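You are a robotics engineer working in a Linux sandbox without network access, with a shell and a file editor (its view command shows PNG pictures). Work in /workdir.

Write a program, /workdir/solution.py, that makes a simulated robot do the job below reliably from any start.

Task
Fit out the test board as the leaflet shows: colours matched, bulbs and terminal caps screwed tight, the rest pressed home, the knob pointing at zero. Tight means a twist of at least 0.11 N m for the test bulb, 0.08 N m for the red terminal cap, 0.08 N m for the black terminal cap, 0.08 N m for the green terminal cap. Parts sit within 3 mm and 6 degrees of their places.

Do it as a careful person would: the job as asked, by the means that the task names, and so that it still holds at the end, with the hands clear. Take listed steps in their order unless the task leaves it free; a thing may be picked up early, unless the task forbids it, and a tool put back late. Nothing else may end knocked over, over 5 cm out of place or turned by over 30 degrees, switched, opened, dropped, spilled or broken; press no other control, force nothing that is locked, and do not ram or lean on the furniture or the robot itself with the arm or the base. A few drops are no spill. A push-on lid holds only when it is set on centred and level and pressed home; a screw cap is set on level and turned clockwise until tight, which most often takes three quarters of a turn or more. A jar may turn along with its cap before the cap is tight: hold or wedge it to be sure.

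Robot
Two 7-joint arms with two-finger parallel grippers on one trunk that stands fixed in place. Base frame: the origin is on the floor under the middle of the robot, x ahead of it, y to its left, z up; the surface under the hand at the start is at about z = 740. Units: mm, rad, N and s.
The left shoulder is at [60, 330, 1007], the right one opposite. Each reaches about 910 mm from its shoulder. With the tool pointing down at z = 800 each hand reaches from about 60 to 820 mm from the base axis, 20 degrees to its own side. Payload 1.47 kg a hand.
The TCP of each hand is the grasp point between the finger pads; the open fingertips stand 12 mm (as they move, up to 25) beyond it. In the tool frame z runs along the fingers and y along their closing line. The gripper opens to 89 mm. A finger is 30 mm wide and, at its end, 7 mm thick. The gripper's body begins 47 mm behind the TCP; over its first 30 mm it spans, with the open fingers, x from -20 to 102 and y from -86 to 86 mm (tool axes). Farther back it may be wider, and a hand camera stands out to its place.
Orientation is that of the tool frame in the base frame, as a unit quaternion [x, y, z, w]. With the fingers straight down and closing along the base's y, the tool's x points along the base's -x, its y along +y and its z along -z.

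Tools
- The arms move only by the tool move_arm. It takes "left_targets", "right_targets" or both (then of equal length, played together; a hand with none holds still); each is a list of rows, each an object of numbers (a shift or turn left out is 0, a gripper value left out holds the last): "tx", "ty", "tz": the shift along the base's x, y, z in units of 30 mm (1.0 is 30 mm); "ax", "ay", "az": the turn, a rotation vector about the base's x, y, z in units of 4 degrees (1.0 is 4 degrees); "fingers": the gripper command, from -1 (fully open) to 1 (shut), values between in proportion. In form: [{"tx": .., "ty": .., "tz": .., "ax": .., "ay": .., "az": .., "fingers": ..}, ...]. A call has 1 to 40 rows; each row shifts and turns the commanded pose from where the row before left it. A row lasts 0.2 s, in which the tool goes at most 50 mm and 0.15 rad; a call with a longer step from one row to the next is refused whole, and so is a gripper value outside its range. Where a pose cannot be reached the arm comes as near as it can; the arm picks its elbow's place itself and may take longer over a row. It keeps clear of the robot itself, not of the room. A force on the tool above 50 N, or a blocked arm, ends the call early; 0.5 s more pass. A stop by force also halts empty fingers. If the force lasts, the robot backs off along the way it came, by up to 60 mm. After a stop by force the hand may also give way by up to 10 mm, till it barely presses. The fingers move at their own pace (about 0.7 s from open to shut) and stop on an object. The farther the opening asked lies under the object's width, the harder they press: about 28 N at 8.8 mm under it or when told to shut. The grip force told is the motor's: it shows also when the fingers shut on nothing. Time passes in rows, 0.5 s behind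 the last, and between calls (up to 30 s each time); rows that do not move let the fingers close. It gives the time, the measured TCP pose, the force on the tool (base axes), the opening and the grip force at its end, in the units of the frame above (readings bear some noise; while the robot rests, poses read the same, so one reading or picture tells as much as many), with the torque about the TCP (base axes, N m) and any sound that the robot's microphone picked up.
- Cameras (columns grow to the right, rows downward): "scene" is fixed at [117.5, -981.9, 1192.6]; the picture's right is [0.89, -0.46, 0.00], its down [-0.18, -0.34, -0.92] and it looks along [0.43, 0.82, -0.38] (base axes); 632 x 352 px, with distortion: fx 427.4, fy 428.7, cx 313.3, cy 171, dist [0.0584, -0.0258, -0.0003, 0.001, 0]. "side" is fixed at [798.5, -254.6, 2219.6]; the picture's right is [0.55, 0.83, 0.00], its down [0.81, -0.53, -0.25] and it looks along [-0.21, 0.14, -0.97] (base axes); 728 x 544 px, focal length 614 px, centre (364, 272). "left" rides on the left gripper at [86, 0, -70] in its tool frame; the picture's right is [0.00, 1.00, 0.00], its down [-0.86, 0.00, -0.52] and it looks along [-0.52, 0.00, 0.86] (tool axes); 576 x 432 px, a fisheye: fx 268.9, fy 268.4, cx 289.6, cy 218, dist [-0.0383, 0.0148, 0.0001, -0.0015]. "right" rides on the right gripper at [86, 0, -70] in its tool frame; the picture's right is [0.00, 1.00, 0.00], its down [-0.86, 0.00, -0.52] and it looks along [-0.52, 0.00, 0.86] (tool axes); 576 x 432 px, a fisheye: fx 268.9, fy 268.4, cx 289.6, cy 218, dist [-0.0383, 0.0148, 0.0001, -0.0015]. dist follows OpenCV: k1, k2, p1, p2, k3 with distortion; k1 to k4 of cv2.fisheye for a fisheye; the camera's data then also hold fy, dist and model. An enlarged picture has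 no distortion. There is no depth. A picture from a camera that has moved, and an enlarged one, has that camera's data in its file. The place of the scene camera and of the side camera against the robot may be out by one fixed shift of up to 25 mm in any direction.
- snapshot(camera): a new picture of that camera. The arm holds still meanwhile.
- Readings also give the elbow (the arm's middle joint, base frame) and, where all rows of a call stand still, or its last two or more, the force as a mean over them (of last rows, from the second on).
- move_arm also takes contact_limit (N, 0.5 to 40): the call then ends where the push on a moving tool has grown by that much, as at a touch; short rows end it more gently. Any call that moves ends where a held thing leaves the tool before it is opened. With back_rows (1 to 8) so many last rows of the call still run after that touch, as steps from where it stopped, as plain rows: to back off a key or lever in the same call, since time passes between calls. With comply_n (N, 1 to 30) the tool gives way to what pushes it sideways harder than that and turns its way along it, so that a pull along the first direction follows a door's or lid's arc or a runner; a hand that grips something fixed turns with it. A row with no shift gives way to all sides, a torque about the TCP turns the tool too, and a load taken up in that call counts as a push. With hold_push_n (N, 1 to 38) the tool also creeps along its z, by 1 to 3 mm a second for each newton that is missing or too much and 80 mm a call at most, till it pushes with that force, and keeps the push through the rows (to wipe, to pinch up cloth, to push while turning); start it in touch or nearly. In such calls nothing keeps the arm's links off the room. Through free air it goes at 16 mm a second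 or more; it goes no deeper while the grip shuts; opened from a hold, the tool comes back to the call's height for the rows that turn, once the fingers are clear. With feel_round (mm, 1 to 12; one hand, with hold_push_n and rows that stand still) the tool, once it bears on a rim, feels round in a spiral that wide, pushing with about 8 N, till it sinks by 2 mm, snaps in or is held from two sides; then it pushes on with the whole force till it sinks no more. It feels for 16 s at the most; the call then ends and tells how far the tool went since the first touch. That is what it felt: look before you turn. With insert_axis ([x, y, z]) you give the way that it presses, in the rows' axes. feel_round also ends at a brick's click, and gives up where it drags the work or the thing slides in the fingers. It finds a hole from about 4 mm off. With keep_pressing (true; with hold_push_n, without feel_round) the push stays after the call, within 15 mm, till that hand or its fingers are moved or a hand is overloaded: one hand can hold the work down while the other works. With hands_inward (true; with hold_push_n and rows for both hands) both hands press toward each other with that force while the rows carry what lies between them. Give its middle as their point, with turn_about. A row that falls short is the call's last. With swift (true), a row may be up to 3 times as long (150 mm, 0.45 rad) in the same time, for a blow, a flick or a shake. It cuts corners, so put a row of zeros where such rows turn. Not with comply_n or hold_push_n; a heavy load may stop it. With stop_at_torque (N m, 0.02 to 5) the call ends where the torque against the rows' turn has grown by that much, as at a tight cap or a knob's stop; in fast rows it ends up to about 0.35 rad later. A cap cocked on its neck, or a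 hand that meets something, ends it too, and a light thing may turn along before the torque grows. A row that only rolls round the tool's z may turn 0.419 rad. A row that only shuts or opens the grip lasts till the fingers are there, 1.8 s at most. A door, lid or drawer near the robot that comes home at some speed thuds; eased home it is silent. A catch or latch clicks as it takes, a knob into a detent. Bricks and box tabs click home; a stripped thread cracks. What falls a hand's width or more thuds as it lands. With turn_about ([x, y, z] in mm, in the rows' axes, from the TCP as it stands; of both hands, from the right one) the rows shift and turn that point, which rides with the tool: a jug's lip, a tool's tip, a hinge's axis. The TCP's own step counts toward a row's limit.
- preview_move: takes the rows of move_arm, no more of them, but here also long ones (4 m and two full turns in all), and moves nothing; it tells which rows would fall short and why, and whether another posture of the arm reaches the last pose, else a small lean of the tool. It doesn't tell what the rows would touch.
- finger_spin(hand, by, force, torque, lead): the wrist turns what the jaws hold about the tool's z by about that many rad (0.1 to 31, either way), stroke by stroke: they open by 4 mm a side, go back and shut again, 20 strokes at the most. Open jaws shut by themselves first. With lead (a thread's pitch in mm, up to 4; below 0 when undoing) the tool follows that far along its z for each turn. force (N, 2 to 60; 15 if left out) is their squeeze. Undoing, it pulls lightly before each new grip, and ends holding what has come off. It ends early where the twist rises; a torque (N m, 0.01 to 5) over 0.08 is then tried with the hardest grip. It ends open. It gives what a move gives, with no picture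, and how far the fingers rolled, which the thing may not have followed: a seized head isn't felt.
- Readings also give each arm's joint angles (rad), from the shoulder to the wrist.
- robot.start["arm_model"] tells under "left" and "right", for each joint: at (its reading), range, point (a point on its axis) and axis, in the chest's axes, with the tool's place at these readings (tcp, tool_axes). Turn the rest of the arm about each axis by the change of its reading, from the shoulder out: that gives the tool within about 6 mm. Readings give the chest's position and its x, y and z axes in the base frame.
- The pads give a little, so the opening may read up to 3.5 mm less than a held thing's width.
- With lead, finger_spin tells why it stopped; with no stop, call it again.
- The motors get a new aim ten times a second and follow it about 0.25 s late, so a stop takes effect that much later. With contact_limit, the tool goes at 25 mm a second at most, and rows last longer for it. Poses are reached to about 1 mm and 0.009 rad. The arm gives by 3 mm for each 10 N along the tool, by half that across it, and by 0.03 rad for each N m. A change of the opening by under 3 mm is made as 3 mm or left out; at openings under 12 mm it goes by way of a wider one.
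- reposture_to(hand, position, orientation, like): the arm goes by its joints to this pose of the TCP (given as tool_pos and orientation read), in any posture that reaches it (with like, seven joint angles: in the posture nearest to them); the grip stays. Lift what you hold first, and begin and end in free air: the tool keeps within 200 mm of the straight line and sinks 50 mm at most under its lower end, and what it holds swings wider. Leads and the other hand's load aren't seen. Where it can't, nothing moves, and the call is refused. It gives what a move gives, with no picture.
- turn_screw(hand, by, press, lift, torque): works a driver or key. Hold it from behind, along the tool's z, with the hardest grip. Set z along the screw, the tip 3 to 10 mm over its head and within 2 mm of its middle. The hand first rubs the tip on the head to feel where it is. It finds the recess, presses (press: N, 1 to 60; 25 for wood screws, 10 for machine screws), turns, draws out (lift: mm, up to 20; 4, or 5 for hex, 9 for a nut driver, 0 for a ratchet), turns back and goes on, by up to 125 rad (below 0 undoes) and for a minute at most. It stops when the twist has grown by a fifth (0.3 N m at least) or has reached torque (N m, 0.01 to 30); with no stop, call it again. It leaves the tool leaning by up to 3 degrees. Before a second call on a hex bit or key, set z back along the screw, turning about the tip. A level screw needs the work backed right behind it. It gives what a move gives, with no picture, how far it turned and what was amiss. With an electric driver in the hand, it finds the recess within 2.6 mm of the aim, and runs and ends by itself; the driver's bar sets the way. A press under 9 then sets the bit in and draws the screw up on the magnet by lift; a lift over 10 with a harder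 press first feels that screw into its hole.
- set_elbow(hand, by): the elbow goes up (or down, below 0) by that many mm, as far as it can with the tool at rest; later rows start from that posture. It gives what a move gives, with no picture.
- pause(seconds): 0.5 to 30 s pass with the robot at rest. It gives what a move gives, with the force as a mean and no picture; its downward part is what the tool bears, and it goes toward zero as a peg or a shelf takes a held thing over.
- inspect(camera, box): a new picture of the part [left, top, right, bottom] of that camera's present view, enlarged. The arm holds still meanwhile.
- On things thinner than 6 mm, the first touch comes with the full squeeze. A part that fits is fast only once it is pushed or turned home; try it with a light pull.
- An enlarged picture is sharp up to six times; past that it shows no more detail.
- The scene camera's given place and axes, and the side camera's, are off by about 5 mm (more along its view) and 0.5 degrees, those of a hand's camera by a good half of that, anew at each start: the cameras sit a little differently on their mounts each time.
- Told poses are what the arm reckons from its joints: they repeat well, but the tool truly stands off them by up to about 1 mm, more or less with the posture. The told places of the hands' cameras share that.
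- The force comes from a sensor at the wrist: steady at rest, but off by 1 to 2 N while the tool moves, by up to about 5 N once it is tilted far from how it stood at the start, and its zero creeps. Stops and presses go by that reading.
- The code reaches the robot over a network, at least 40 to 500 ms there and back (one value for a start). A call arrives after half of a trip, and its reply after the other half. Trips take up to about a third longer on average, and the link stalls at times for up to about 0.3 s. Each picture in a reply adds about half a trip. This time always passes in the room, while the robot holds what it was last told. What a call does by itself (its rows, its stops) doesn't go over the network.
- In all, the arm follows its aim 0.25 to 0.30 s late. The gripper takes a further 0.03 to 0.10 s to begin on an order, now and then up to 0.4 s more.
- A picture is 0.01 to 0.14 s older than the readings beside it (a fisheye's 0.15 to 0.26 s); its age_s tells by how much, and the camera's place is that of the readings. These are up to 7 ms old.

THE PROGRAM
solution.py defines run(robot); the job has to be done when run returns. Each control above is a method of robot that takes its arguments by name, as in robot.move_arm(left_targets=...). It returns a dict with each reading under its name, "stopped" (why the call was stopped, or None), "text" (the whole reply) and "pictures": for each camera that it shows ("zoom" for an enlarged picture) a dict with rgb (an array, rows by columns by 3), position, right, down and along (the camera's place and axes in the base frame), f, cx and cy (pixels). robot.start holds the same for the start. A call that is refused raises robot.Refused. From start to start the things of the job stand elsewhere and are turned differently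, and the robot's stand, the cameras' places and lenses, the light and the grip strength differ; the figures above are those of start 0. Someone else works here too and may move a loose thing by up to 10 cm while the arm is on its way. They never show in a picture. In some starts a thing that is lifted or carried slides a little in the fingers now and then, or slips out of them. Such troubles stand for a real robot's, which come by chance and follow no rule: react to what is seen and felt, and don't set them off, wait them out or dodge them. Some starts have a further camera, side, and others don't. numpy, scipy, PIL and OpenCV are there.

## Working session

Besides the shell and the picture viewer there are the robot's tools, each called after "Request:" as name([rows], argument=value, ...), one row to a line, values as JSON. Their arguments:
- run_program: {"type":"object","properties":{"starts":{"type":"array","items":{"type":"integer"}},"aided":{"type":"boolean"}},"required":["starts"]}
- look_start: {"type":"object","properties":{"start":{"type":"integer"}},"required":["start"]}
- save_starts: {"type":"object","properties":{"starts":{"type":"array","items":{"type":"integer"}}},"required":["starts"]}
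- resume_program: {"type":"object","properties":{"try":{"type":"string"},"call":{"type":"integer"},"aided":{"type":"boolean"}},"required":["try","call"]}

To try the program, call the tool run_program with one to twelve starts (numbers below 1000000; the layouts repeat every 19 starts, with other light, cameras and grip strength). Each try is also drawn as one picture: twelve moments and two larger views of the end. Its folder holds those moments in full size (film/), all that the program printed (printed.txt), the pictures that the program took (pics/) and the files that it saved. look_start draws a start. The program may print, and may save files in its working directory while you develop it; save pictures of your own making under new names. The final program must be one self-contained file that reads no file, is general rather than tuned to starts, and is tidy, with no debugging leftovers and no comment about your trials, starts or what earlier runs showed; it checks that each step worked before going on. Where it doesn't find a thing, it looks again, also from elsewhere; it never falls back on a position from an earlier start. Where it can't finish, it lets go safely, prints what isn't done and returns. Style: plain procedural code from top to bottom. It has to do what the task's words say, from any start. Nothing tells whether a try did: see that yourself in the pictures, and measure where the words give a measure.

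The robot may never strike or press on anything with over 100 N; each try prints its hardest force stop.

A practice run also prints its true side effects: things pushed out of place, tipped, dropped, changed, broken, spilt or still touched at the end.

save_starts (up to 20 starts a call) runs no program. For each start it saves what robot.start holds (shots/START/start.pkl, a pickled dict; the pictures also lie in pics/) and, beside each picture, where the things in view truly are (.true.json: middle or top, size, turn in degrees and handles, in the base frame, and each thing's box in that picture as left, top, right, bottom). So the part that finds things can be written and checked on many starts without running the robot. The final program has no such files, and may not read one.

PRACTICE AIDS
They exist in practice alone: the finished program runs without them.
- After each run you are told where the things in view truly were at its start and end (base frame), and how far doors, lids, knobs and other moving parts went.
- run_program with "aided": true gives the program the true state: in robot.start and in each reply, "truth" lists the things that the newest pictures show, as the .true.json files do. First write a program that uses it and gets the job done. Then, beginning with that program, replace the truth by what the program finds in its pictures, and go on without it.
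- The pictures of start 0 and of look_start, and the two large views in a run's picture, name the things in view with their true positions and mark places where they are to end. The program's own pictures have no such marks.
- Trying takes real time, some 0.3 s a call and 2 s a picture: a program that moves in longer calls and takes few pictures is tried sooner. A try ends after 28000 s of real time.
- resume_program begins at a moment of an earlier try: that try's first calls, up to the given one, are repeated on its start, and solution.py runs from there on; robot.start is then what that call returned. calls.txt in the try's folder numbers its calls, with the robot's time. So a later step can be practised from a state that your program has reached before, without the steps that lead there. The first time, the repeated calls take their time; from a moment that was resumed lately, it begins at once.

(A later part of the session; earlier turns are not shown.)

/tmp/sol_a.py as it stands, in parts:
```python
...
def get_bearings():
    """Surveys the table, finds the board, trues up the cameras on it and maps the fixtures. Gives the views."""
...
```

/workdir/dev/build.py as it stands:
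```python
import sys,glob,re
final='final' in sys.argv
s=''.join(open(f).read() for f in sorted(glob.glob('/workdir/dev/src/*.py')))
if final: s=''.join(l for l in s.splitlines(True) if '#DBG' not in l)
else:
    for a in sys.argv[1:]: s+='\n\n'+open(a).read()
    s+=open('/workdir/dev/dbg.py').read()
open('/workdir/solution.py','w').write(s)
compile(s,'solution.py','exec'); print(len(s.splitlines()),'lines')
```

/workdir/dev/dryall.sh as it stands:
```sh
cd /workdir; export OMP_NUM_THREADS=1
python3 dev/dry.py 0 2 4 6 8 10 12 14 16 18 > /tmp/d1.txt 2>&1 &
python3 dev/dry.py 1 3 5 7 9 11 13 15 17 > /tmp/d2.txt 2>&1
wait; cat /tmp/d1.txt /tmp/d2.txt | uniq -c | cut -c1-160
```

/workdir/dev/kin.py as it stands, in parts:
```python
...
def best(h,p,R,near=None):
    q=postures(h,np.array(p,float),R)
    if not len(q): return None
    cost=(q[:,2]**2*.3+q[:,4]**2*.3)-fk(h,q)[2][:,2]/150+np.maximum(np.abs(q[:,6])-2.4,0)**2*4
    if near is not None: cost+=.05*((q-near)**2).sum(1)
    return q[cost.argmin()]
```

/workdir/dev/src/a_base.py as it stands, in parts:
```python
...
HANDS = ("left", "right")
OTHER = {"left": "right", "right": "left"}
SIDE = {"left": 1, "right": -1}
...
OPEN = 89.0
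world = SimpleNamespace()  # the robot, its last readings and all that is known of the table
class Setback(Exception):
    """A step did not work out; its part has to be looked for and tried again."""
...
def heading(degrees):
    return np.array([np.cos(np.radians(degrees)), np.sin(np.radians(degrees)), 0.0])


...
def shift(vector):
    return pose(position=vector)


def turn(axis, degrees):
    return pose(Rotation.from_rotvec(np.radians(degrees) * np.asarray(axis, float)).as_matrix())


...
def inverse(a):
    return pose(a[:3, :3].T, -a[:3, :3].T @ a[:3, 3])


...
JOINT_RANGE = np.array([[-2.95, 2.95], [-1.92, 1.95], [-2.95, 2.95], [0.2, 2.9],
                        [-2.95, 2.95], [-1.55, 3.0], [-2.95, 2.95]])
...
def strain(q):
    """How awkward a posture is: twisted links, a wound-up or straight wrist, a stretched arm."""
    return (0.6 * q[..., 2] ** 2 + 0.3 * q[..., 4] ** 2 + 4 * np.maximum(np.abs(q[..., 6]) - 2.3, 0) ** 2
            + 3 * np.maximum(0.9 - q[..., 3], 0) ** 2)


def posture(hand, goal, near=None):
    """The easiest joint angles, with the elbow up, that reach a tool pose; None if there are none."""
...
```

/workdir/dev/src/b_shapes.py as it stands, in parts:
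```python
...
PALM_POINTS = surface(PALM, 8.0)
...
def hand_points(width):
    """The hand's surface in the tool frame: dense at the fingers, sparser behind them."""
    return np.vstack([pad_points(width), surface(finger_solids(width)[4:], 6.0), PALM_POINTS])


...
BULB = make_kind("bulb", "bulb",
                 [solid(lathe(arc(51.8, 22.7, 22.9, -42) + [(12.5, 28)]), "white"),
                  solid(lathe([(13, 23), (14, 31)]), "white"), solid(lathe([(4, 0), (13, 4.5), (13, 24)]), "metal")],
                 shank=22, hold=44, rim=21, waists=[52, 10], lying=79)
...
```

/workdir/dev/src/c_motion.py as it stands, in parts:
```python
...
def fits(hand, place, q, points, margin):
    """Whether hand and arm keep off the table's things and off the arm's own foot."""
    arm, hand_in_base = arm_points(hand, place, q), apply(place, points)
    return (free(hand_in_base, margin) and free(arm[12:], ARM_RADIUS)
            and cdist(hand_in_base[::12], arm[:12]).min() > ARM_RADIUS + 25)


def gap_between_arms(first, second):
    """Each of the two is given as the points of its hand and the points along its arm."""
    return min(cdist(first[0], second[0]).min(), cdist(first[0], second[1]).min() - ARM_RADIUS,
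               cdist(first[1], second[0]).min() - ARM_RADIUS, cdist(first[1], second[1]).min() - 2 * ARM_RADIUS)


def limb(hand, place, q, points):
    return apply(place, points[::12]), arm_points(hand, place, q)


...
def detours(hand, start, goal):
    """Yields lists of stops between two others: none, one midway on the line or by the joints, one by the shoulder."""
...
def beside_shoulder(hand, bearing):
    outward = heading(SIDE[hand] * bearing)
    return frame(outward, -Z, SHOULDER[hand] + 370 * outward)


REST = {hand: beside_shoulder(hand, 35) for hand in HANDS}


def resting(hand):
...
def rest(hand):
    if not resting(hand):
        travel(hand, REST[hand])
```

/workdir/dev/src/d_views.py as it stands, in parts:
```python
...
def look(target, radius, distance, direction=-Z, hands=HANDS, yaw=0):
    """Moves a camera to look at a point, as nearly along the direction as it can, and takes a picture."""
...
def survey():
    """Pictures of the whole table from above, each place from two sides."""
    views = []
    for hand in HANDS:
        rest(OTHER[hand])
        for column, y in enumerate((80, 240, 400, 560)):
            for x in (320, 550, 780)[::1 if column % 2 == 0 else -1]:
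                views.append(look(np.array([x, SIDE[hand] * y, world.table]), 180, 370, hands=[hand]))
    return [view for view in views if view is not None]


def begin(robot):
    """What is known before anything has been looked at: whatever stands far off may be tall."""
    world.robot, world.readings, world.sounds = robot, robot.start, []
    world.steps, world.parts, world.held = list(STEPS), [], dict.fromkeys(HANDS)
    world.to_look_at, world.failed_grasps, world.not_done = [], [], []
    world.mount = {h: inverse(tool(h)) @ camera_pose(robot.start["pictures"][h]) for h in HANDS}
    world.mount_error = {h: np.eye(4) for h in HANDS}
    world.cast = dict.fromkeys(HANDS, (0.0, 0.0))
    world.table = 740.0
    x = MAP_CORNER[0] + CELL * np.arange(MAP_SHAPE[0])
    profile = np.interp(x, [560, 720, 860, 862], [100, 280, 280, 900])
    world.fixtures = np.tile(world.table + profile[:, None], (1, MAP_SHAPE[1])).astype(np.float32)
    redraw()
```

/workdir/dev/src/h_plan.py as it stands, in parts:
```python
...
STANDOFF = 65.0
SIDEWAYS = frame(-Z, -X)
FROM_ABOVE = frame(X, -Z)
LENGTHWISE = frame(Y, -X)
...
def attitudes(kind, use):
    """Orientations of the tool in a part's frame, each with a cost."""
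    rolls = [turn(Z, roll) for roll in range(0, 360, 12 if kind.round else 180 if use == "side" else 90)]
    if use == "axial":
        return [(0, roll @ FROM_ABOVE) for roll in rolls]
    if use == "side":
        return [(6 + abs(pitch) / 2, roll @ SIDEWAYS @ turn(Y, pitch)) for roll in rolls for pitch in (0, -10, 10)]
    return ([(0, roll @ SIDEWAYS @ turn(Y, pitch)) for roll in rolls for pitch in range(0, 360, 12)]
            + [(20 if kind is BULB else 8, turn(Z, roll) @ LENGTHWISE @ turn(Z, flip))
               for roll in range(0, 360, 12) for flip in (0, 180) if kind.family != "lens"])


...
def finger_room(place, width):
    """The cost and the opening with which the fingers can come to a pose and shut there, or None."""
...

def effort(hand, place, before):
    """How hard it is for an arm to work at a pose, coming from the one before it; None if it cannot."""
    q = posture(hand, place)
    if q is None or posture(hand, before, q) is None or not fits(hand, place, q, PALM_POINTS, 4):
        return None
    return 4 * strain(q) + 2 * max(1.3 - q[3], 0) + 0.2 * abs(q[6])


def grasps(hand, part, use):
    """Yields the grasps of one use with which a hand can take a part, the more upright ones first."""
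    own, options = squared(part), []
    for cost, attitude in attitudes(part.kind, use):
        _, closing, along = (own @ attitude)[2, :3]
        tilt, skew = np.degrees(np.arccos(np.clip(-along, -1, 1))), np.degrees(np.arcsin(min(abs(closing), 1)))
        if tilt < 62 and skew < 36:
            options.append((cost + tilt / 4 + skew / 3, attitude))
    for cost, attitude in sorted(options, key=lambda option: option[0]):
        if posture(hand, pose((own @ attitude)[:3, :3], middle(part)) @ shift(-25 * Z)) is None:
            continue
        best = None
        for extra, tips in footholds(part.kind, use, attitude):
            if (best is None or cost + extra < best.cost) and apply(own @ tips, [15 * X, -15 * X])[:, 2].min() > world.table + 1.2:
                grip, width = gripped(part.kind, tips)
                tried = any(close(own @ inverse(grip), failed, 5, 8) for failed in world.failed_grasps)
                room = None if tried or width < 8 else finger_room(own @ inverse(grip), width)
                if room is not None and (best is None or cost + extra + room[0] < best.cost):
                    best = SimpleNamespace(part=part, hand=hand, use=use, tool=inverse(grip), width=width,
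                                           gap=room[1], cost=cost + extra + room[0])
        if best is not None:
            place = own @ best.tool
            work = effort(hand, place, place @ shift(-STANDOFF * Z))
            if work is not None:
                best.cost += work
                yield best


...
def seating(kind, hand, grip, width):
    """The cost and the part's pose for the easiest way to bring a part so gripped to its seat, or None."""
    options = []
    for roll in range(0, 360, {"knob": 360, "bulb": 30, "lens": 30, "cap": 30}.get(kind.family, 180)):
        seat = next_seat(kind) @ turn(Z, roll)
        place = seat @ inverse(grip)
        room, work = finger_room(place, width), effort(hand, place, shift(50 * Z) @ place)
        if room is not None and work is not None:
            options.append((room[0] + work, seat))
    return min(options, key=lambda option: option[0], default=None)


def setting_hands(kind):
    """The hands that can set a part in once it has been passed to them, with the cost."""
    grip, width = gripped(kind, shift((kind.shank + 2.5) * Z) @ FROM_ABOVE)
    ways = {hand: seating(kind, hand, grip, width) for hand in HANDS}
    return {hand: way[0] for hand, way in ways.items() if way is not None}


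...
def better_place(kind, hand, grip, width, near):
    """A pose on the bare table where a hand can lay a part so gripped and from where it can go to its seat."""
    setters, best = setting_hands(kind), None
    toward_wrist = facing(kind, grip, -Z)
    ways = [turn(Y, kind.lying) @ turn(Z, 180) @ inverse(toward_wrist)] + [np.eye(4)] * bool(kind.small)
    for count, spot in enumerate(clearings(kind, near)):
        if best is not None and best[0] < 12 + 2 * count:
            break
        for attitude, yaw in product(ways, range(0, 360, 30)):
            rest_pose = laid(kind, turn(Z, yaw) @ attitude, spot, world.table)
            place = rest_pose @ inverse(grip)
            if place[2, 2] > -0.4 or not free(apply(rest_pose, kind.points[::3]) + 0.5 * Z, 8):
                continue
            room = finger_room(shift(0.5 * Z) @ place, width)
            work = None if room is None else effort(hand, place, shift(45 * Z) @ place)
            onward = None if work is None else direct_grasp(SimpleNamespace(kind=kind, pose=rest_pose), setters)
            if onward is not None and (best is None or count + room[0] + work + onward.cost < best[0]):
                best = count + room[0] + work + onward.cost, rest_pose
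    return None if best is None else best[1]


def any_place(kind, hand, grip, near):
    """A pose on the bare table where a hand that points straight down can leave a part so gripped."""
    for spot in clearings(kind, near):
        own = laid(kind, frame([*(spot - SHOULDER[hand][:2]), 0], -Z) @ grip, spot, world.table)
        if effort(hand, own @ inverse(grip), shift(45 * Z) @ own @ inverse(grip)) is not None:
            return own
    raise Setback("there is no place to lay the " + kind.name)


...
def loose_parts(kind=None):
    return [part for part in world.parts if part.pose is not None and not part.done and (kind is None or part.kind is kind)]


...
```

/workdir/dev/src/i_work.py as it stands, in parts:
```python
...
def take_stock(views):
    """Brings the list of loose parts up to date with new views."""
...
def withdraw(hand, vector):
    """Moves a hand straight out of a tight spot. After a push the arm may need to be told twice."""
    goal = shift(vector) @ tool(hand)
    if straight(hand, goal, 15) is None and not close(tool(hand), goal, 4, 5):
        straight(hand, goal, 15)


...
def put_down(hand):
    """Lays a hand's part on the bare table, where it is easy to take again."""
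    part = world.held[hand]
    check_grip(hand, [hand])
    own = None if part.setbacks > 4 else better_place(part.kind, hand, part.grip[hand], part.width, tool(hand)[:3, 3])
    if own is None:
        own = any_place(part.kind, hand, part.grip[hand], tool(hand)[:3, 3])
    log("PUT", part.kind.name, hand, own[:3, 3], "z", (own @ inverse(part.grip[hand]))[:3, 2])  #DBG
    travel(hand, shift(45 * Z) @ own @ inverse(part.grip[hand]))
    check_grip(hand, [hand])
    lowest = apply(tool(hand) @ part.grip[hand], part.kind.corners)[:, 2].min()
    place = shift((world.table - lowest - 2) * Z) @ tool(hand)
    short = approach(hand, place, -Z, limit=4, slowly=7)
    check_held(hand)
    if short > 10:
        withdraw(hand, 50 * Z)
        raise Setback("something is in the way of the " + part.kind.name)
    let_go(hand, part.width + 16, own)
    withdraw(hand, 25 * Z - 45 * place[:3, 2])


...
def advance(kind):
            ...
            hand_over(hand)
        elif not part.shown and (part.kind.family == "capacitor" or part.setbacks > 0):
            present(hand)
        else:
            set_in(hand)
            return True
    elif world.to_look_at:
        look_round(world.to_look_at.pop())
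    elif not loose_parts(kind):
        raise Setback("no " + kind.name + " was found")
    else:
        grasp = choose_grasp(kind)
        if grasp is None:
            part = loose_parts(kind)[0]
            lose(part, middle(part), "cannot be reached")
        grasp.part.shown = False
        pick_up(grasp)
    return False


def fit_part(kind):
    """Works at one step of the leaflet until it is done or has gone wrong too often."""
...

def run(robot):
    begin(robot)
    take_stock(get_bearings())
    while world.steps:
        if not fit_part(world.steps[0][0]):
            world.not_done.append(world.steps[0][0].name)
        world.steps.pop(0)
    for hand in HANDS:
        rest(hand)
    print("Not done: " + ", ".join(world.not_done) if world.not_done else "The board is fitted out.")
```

```bash
cd /workdir && python3 - <<'E'
p='dev/src/h_plan.py'; s=open(p).read()
s=s.replace('''    return ([(0, roll @ SIDEWAYS @ turn(Y, pitch)) for roll in rolls for pitch in range(0, 360, 12)]
            + [(20 if kind is BULB else 8, turn(Z, roll) @ LENGTHWISE @ turn(Z, flip))
               for roll in range(0, 360, 12) for flip in (0, 180) if kind.family != "lens"])''','''    leans = {"fuse": (0, -12, 12), "lens": ()}.get(kind.family, (0,))
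    return ([(0, roll @ SIDEWAYS @ turn(Y, pitch)) for roll in rolls for pitch in range(0, 360, 12)]
            + [((20 if kind is BULB else 8) + abs(lean) / 2, turn(Z, roll) @ LENGTHWISE @ turn(Z, flip) @ turn(X, lean))
               for roll, flip, lean in product(range(0, 360, 12), (0, 180), leans)])''')
s=s.replace('''    q = posture(hand, place)
    if q is None or posture(hand, before, q) is None or not fits(hand, place, q, PALM_POINTS, 4):
        return None
''','''    q = posture(hand, place)
    if q is None or strain(q) > 2 or np.abs(q[:, None] - JOINT_RANGE).min() < 0.1:
        return None
    if posture(hand, before, q) is None or not fits(hand, place, q, PALM_POINTS, 4):
        return None
''')
open(p,'w').write(s)
E
python3 dev/build.py; export OMP_NUM_THREADS=1; (python3 dev/dry.py 9 10 > /tmp/d1.txt 2>&1 &) ; python3 dev/dry.py 12 14 2>&1 | uniq -c | tail -20; sleep 5; uniq -c /tmp/d1.txt | tail -20
```

```text
1949 lines
      1 Setback: the left hand did not get there
     12 fake: unreachable left [388.02 209.15 904.78]
      1 Setback: the left hand did not get there
     12 fake: unreachable left [388.02 209.15 904.78]
      1 Setback: the left hand did not get there
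     12 fake: unreachable left [388.02 209.15 904.78]
      1 Setback: the left hand did not get there
     12 fake: unreachable left [388.02 209.15 904.78]
      1 Setback: the left hand did not get there
     12 fake: unreachable left [388.02 209.15 904.78]
      1 Traceback (most recent call last):
      1   File "/workdir/dev/dry.py", line 36, in <module>
      1     for h in S.HANDS: S.rest(h)
      1                       ~~~~~~^^^
      1   File "/workdir/solution.py", line 596, in rest
      1     travel(hand, REST[hand])
      1     ~~~~~~^^^^^^^^^^^^^^^^^^
      1   File "/workdir/solution.py", line 579, in travel
      1     raise Setback("the " + hand + " hand did not get there")
      1 solution.Setback: the left hand did not get there
      1 9 calls 344 time 864 cpu 34 []
```

```bash
cd /workdir && cat /tmp/d1.txt; grep -vE "maybe|leaning|found|stock" /tmp/dry12.txt | grep -n -B14 -A6 -m1 SETBACK | cut -c1-200
```

```text
9 calls 344 time 864 cpu 34 []
227-[316 601]   over [ 0.  0. 15.]
228-[321 606]   seated link 1.00 [0. 0. 0.] [0. 0. 0.]
229-[321 606] PICK link left carry [871.38 305.76 745.6 ] cost 40.77 z [ 0.46 -0.58 -0.67] w 29.00 47.00
230-[321 606] swing left [839.91 345.54 812.33] dq [ 0.3   1.48  0.26 -1.27  0.76 -0.44 -1.62]
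231-[323 610]   hover link fit 1.00 1.00 moved [0. 0. 0.] [0. 0. 0.]
232-[324 615]    > move_arm left {'contact_limit': 5} [869.83 307.71 768.75] F [0.0, 0.0, 0.0] w 49.00 
233-[326 617]   grip link left 1 fit 1.00 foot moved [0. 0. 0.] turned [0. 0. 0.] 
234-[326 617] PUT link left [403.5  182.33 745.64] z [ 0.37 -0.64 -0.67]
235-[326 617] swing right [ 439.75 -202.49  935.68] dq [-0.44 -0.93 -0.03  1.05 -0.01 -0.13  0.62]
236-[327 620] swing right [ 363.09 -542.22 1007.  ] dq [-0.97 -0.17  0.04 -0.06  0.01  0.22  0.15]
237-[329 626] swing left [404.74 180.19 989.64] dq [ 0.68 -1.58 -0.46  1.84  0.18 -0.37 -0.12]
238-[332 632]   grip link left 1 fit 1.00 foot moved [0. 0. 0.] turned [0. 0. 0.] 
239-[333 636]    > move_arm left {'contact_limit': 4} [404.74 180.19 766.79] F [0.0, 0.0, 0.0] w 29.00 
240-[335 640] PICK link right side [406.   178.   745.64] cost 8.95 z [ 0. -0. -1.] w 29.00 47.00
241:[338 645] SETBACK the left hand did not get there
242-[338 645] PICK link right side [406.   178.   745.64] cost 8.95 z [ 0. -0. -1.] w 29.00 47.00
243-[340 650] SETBACK the left hand did not get there
244-[340 650] PICK link right side [406.   178.   745.64] cost 8.95 z [ 0. -0. -1.] w 29.00 47.00
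245-[342 655] SETBACK the left hand did not get there
246-[342 655] PICK link right side [406.   178.   745.64] cost 8.95 z [ 0. -0. -1.] w 29.00 47.00
247-[344 660] SETBACK the left hand did not get there
```

```bash
cd /workdir && python3 - <<'E'
p='dev/src/h_plan.py'; s=open(p).read()
old=s[s.index('def effort('):s.index('def grasps(')]
new='''def effort(hand, place):
    """How hard it is for an arm to work at a pose, and to come from above or behind it; None if it cannot."""
    q = posture(hand, place)
    for other in (place, shift(60 * Z) @ place, place @ shift(-STANDOFF * Z)) if q is not None else ():
        there = posture(hand, other, q)
        if there is None or strain(there) > 2.1 or np.abs(there[:, None] - JOINT_RANGE).min() < 0.08:
            return None
    if q is None or not fits(hand, place, q, PALM_POINTS, 4):
        return None
    return 4 * strain(q) + 2 * max(1.3 - q[3], 0) + 20 * max(q[3] - 2.5, 0) + 0.2 * abs(q[6])


'''
s=s.replace(old,new)
s=s.replace('effort(hand, place, place @ shift(-STANDOFF * Z))','effort(hand, place)')
s=s.replace('effort(hand, place, shift(50 * Z) @ place)','effort(hand, place)')
s=s.replace('effort(hand, place, shift(45 * Z) @ place)','effort(hand, place)')
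s=s.replace('effort(hand, own @ inverse(grip), shift(45 * Z) @ own @ inverse(grip))','effort(hand, own @ inverse(grip))')
s=s.replace('''            place = own @ best.tool
            work = effort(hand, place)
''','''            work = effort(hand, own @ best.tool)
''')
open(p,'w').write(s)
p='dev/src/i_work.py'; s=open(p).read()
s=s.replace("withdraw(hand, 25 * Z - 45 * place[:3, 2])","withdraw(hand, 20 * Z - 40 * place[:3, 2])")
s=s.replace('''    elif not loose_parts(kind):
        raise Setback("no " + kind.name + " was found")
''','''    elif not loose_parts(kind):
        if world.surveys > 3:
            raise Setback("no " + kind.name + " was found")
        take_stock(survey())
''')
old=s[s.index('def run(robot):'):]
new='''def hands_clear():
    """Lays down whatever is still held and takes both hands away from the table."""
    for hand in HANDS * 3:
        try:
            if world.held[hand] is not None:
                put_down(hand)
            rest(hand)
        except Setback as setback:
            print("Setback:", setback)
            if world.held[hand] is not None:
                world.held[hand].setbacks = 9


def run(robot):
    begin(robot)
    try:
        take_stock(get_bearings())
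    except Setback as setback:
        print("Nothing is done:", setback)
        return
    while world.steps:
        if not fit_part(world.steps[0][0]):
            world.not_done.append(world.steps[0][0].name)
        world.steps.pop(0)
    hands_clear()
    print("Not done: " + ", ".join(world.not_done) if world.not_done else "The board is fitted out.")
'''
s=s.replace(old,new)
open(p,'w').write(s)
p='dev/src/d_views.py'; s=open(p).read()
s=s.replace('''    """Pictures of the whole table from above, each place from two sides."""
    views = []
''','''    """Pictures of the whole table from above, each place from two sides; each survey from other spots."""
    views, aside = [], 45 * heading(135 * world.surveys) * bool(world.surveys)
    world.surveys += 1
''')
s=s.replace("look(np.array([x, SIDE[hand] * y, world.table]), 180, 370, hands=[hand])","look(aside + [x, SIDE[hand] * y, world.table], 180, 370, hands=[hand])")
s=s.replace("world.to_look_at, world.failed_grasps, world.not_done = [], [], []","world.to_look_at, world.failed_grasps, world.not_done, world.surveys = [], [], [], 0")
open(p,'w').write(s)
E
grep -n "effort(" dev/src/*.py; python3 dev/build.py; time bash dev/dryall.sh
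```

```text
dev/src/h_plan.py:67:def effort(hand, place):
dev/src/h_plan.py:100:            work = effort(hand, own @ best.tool)
dev/src/h_plan.py:120:        room, work = finger_room(place, width), effort(hand, place)
dev/src/h_plan.py:175:            work = None if room is None else effort(hand, place)
dev/src/h_plan.py:186:        if effort(hand, own @ inverse(grip)) is not None:
1969 lines
      1 0 calls 316 time 788 cpu 27 []
      1 2 calls 344 time 864 cpu 51 []
      1 4 calls 349 time 882 cpu 34 []
      1 6 calls 311 time 784 cpu 45 []
      1 8 calls 333 time 848 cpu 33 []
     27 Setback: there is no clear way for the right hand
      1 10 calls 260 time 646 cpu 102 ['red capacitor', 'link', 'link']
      1 12 calls 359 time 916 cpu 31 []
      1 14 calls 316 time 796 cpu 26 []
      1 16 calls 313 time 791 cpu 28 []
      1 18 calls 352 time 886 cpu 50 []
      9 Setback: the bulb cannot be set in as it is held
      1 1 calls 493 time 1263 cpu 45 ['bulb']
      1 3 calls 310 time 780 cpu 27 []
      1 5 calls 333 time 852 cpu 36 []
      1 7 calls 326 time 829 cpu 33 []
      1 9 calls 344 time 864 cpu 37 []
      1 11 calls 357 time 909 cpu 75 []
      1 13 calls 302 time 753 cpu 26 []
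      1 15 calls 343 time 862 cpu 68 []
      1 17 calls 336 time 851 cpu 29 []
real	7m10.382s
user	13m17.251s
sys	0m5.558s
```

```bash
cd /workdir && grep -vE "maybe|leaning|found|stock" /tmp/dry1.txt | grep -n -B14 -A3 -m1 SETBACK | cut -c1-200;  grep -vE "maybe|leaning|found|stock" /tmp/dry10.txt | grep -n -B5 -A3 -m1 SETBACK | cut -c1-200; sed -i 's/            for name,stops in .*/            for name,stops in enumerate(S.detours(hand,up,over)):/' dev/dbg_leg.py;  OMP_NUM_THREADS=1 python3 dev/dbg_leg.py 10 | cut -c1-150
```

```text
60-[77 146] swing left [462.   -18.69 890.07] dq [ 0.62 -0.68 -0.01  0.95 -0.05  0.15  0.82]
61-[80 152]   grip bulb left 1 fit 1.00 foot moved [0. 0. 0.] turned [0. 0. 0.] 
62-[81 156]    > move_arm left {'contact_limit': 4} [462.   -18.69 775.06] F [0.0, 0.0, 0.0] w 45.15 
63-[83 159] PICK bulb right side [462.    -4.   759.86] cost 10.25 z [-0.   -0.19 -0.98] w 26.00 44.00
64-[84 160] swing left [ 363.09  542.22 1007.  ] dq [-1.34 -0.74  0.01  0.34  0.01  0.39 -2.3 ]
65-[85 164] swing right [462.    41.18 833.55] dq [ 0.69 -0.18 -0.02  0.37 -0.15 -0.05  0.75]
66-[87 167]   hover bulb fit 1.00 1.00 moved [0. 0. 0.] [0. 0. 0.]
67-[88 172]    > move_arm right {'contact_limit': 5} [462.    28.78 769.74] F [0.0, 0.0, 0.0] w 44.00 
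68-[89 174] PASS bulb right side
69-[89 174] swing right [430.    -6.33 931.23] dq [-0.11 -0.53 -0.15  0.59  1.3  -0.28  1.92]
70-[91 178] swing left [ 429.93  104.22 1019.22] dq [ 0.88  0.06 -0.05  0.08  0.89 -0.15 -1.8 ]
71-[94 182]   grip bulb right 2 fit 1.00 foot moved [0. 0. 0.] turned [0. 0. 0.] 
72-[95 187]    > move_arm left {'contact_limit': 5} [429.93  47.65 962.65] F [0.0, 0.0, 0.0] w 63.27 
73-[99 190]   grip bulb left 2 fit 1.00 foot moved [0. 0. 0.] turned [0. 0. 0.] 
74:[99 190] SETBACK the bulb cannot be set in as it is held
75-[99 190] PASS bulb left axial
76-[104 194]   grip bulb left 2 fit 1.00 foot moved [0. 0. 0.] turned [0. 0. 0.] 
77-[105 199]    > move_arm right {'contact_limit': 5} [430.    -9.58 934.48] F [0.0, 0.0, 0.0] w 44.00 
121-[2405 319]   grip blue capacitor right 1 fit 1.00 foot moved [0. 0. 0.] turned [0. 0. 0.] 
122-[2406 323]    > move_arm right {'contact_limit': 5} [431.26 -19.13 851.49] F [0.0, 0.0, 0.0] w 29.89 
123-[2406 323]   over [ 0.  0. 12.]
124-[2411 328]   seated blue capacitor 1.00 [0. 0. 0.] [0. 0. 0.]
125-[2411 328] PICK red capacitor right side [232.4  418.37 756.21] cost 22.51 z [ 0.19  0.2  -0.96] w 31.88 49.88
126:[2412 329] SETBACK there is no clear way for the right hand
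127-[2412 329] PICK red capacitor right side [232.4  418.37 756.21] cost 22.51 z [ 0.19  0.2  -0.96] w 31.88 49.88
128-[2412 329] SETBACK there is no clear way for the right hand
129-[2412 329] PICK red capacitor right side [232.4  418.37 756.21] cost 22.51 z [ 0.19  0.2  -0.96] w 31.88 49.88
FAIL right there is no clear way for the right hand
[431.26 -19.13 879.49] [ 0.63  0.15  0.07  2.12 -0.01  0.87 -0.9 ] [216.14 410.54 836.31] [ 1.42  1.04 -0.05  0.9  -0.13  0.98 -0.23]
0 0 dev 80 sink 0 fits True gap [361, 337, 307, 260, 215, 173, 132, 103, 54, 3]
0 1 dev 17 sink 0 fits True gap [361, 327, 291, 246, 199, 148]
0 1 dev 24 sink 0 fits True gap [148, 125, 102, 79, 56, 32, 8, -17]
0 2 dev 101 sink 0 fits True gap [361, 412, 445, 469, 482, 489, 491, 490, 486, 480, 472, 461]
0 2 dev 340 sink 0 fits True gap [458, 474, 487, 496, 501, 501, 498, 490, 478, 463, 438, 405, 358, 286, 215, 143, 86, 67, -4]
0 3 dev 38 sink 0 fits True gap [361, 413, 446, 469, 484, 490]
0 3 dev 215 sink 0 fits True gap [489, 491, 484, 471, 450, 423, 384, 325, 261, 185, 116, 76, 32]
0 4 dev 19 sink 0 fits True gap [361, 339, 310, 267, 224, 184]
0 4 dev 22 sink 0 fits True gap [184, 143, 113, 74, 27, -23]
150 0 dev 82 sink 0 fits True gap [361, 339, 305, 258, 213, 171, 136, 101, 80, 32, -18]
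150 1 dev 17 sink 0 fits True gap [361, 326, 290, 247, 201, 151]
150 1 dev 27 sink 0 fits True gap [151, 131, 111, 91, 70, 48, 25, 1]
150 2 dev 100 sink 0 fits True gap [361, 412, 446, 470, 483, 489, 490, 489, 485, 478, 469, 458]
150 2 dev 338 sink 0 fits True gap [458, 474, 487, 495, 500, 501, 497, 490, 478, 462, 438, 405, 353, 285, 211, 130, 73, 70, 1]
150 3 dev 38 sink 0 fits True gap [361, 412, 446, 469, 484, 490]
150 3 dev 213 sink 0 fits True gap [489, 491, 485, 472, 452, 427, 390, 331, 265, 195, 116, 75, 54, -18]
150 4 dev 19 sink 0 fits True gap [361, 340, 310, 265, 221, 181]
150 4 dev 23 sink 0 fits True gap [171, 138, 104, 87, 42, -6]
200 0 dev 92 sink 0 fits True gap [361, 343, 303, 259, 216, 173, 133, 99, 75, 45, 22, -14]
200 1 dev 17 sink 0 fits True gap [361, 332, 301, 269, 232, 192]
200 1 dev 32 sink 0 fits True gap [160, 137, 111, 87, 65, 46, 31, 20, 3]
200 2 dev 97 sink 0 fits True gap [361, 414, 447, 470, 483, 487, 487, 485, 480, 472, 463]
200 2 dev 344 sink 0 fits True gap [458, 474, 487, 496, 501, 502, 498, 490, 478, 463, 438, 406, 351, 280, 208, 123, 55, 34, 5]
200 3 dev 35 sink 0 fits True gap [361, 417, 452, 474, 487, 489]
200 3 dev 219 sink 0 fits True gap [489, 491, 485, 473, 453, 427, 391, 329, 261, 191, 111, 56, 24, -14]
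200 4 dev 20 sink 0 fits True gap [361, 344, 307, 265, 223, 182]
200 4 dev 26 sink 0 fits True gap [152, 116, 91, 63, 37, 18]
250 0 dev 74 sink 0 fits True gap [363, 334, 297, 257, 213, 170, 124, 77, 32, -4]
250 1 dev 15 sink 0 fits True gap [363, 341, 315, 287, 257, 227, 197, 166]
250 1 dev 21 sink 0 fits True gap [159, 123, 89, 56, 27, 3, -12]
250 2 dev 96 sink 0 fits True gap [363, 419, 453, 474, 482, 481, 479, 473, 465]
250 2 dev 312 sink 0 fits True gap [458, 472, 484, 492, 496, 497, 494, 487, 477, 457, 431, 396, 331, 262, 193, 125, 64, 9, -19]
250 3 dev 33 sink 0 fits True gap [363, 426, 463, 483]
250 3 dev 191 sink 0 fits True gap [489, 490, 484, 469, 449, 419, 377, 315, 248, 180, 113, 49, -2]
250 4 dev 16 sink 0 fits True gap [363, 335, 299, 260, 217, 175]
250 4 dev 22 sink 0 fits True gap [175, 131, 85, 40, 3, -19]
300 0 dev 65 sink 0 fits True gap [360, 334, 307, 279, 251, 222, 192, 162, 132, 96, 59, 24, -14]
300 1 dev 13 sink 0 fits True gap [360, 341, 322, 302, 283, 263, 243, 223, 203, 180]
300 1 dev 16 sink 0 fits True gap [163, 119, 74, 29, -12]
300 2 dev 96 sink 0 fits True gap [360, 427, 462, 474, 473, 469, 462]
300 2 dev 287 sink 0 fits True gap [458, 470, 481, 488, 493, 494, 492, 488, 478, 460, 435, 402, 346, 282, 216, 150, 85, 27, -28]
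300 3 dev 33 sink 0 fits True gap [360, 400, 425, 447, 463, 476, 486]
300 3 dev 170 sink 0 fits True gap [489, 490, 484, 469, 448, 419, 378, 318, 255, 189, 123, 60, 0]
300 4 dev 14 sink 0 fits True gap [360, 334, 308, 281, 253, 224, 195]
300 4 dev 20 sink 0 fits True gap [181, 151, 121, 85, 49, 13, -23]
```

```bash
cd /workdir && python3 - <<'E'
p='dev/src/h_plan.py'; s=open(p).read()
old=s[s.index('def effort('):s.index('def grasps(')]
new='''def effort(hand, place, back=STANDOFF):
    """How hard it is for an arm to work at a pose, and to come from above or behind it; None if it cannot."""
    q = posture(hand, place)
    if q is None or not fits(hand, place, q, PALM_POINTS, 4):
        return None
    for stop in (place, shift(back * Z) @ place, place @ shift(-back * Z)):
        there = posture(hand, stop, q)
        if (there is None or strain(there) > 2.1 or np.abs(there[:, None] - JOINT_RANGE).min() < 0.08
                or gap_between_arms(limb(hand, stop, there, PALM_POINTS), RESTING_LIMB[OTHER[hand]]) < 50):
            return None
    return 4 * strain(q) + 2 * max(1.3 - q[3], 0) + 20 * max(q[3] - 2.5, 0) + 0.2 * abs(q[6])


'''
s=s.replace(old,new)
s=s.replace("room, work = finger_room(place, width), effort(hand, place)","room, work = finger_room(place, width), effort(hand, place, 48)")
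s=s.replace("shift((kind.shank + 2.5) * Z) @ FROM_ABOVE)","shift(max(kind.shank + 2.5, kind.hold) * Z) @ FROM_ABOVE)")
open(p,'w').write(s)
p='dev/src/c_motion.py'; s=open(p).read()
s=s.replace('''REST = {hand: beside_shoulder(hand, 35) for hand in HANDS}
''','''REST = {hand: beside_shoulder(hand, 35) for hand in HANDS}
RESTING_LIMB = {hand: limb(hand, REST[hand], posture(hand, REST[hand]), hand_points(round(OPEN))) for hand in HANDS}
''')
open(p,'w').write(s)
E
python3 dev/build.py; export OMP_NUM_THREADS=1; (python3 dev/dry.py 10 > /tmp/d1.txt 2>&1 &) ; python3 dev/dry.py 1 2>&1 | uniq -c | tail -20; sleep 25; uniq -c /tmp/d1.txt | tail -20
```

```text
1971 lines
      1 1 calls 353 time 889 cpu 33 []
```

```bash
cd /workdir && sleep 20; uniq -c /tmp/d1.txt | tail -20
```

```text
      1 10 calls 338 time 854 cpu 75 []
```

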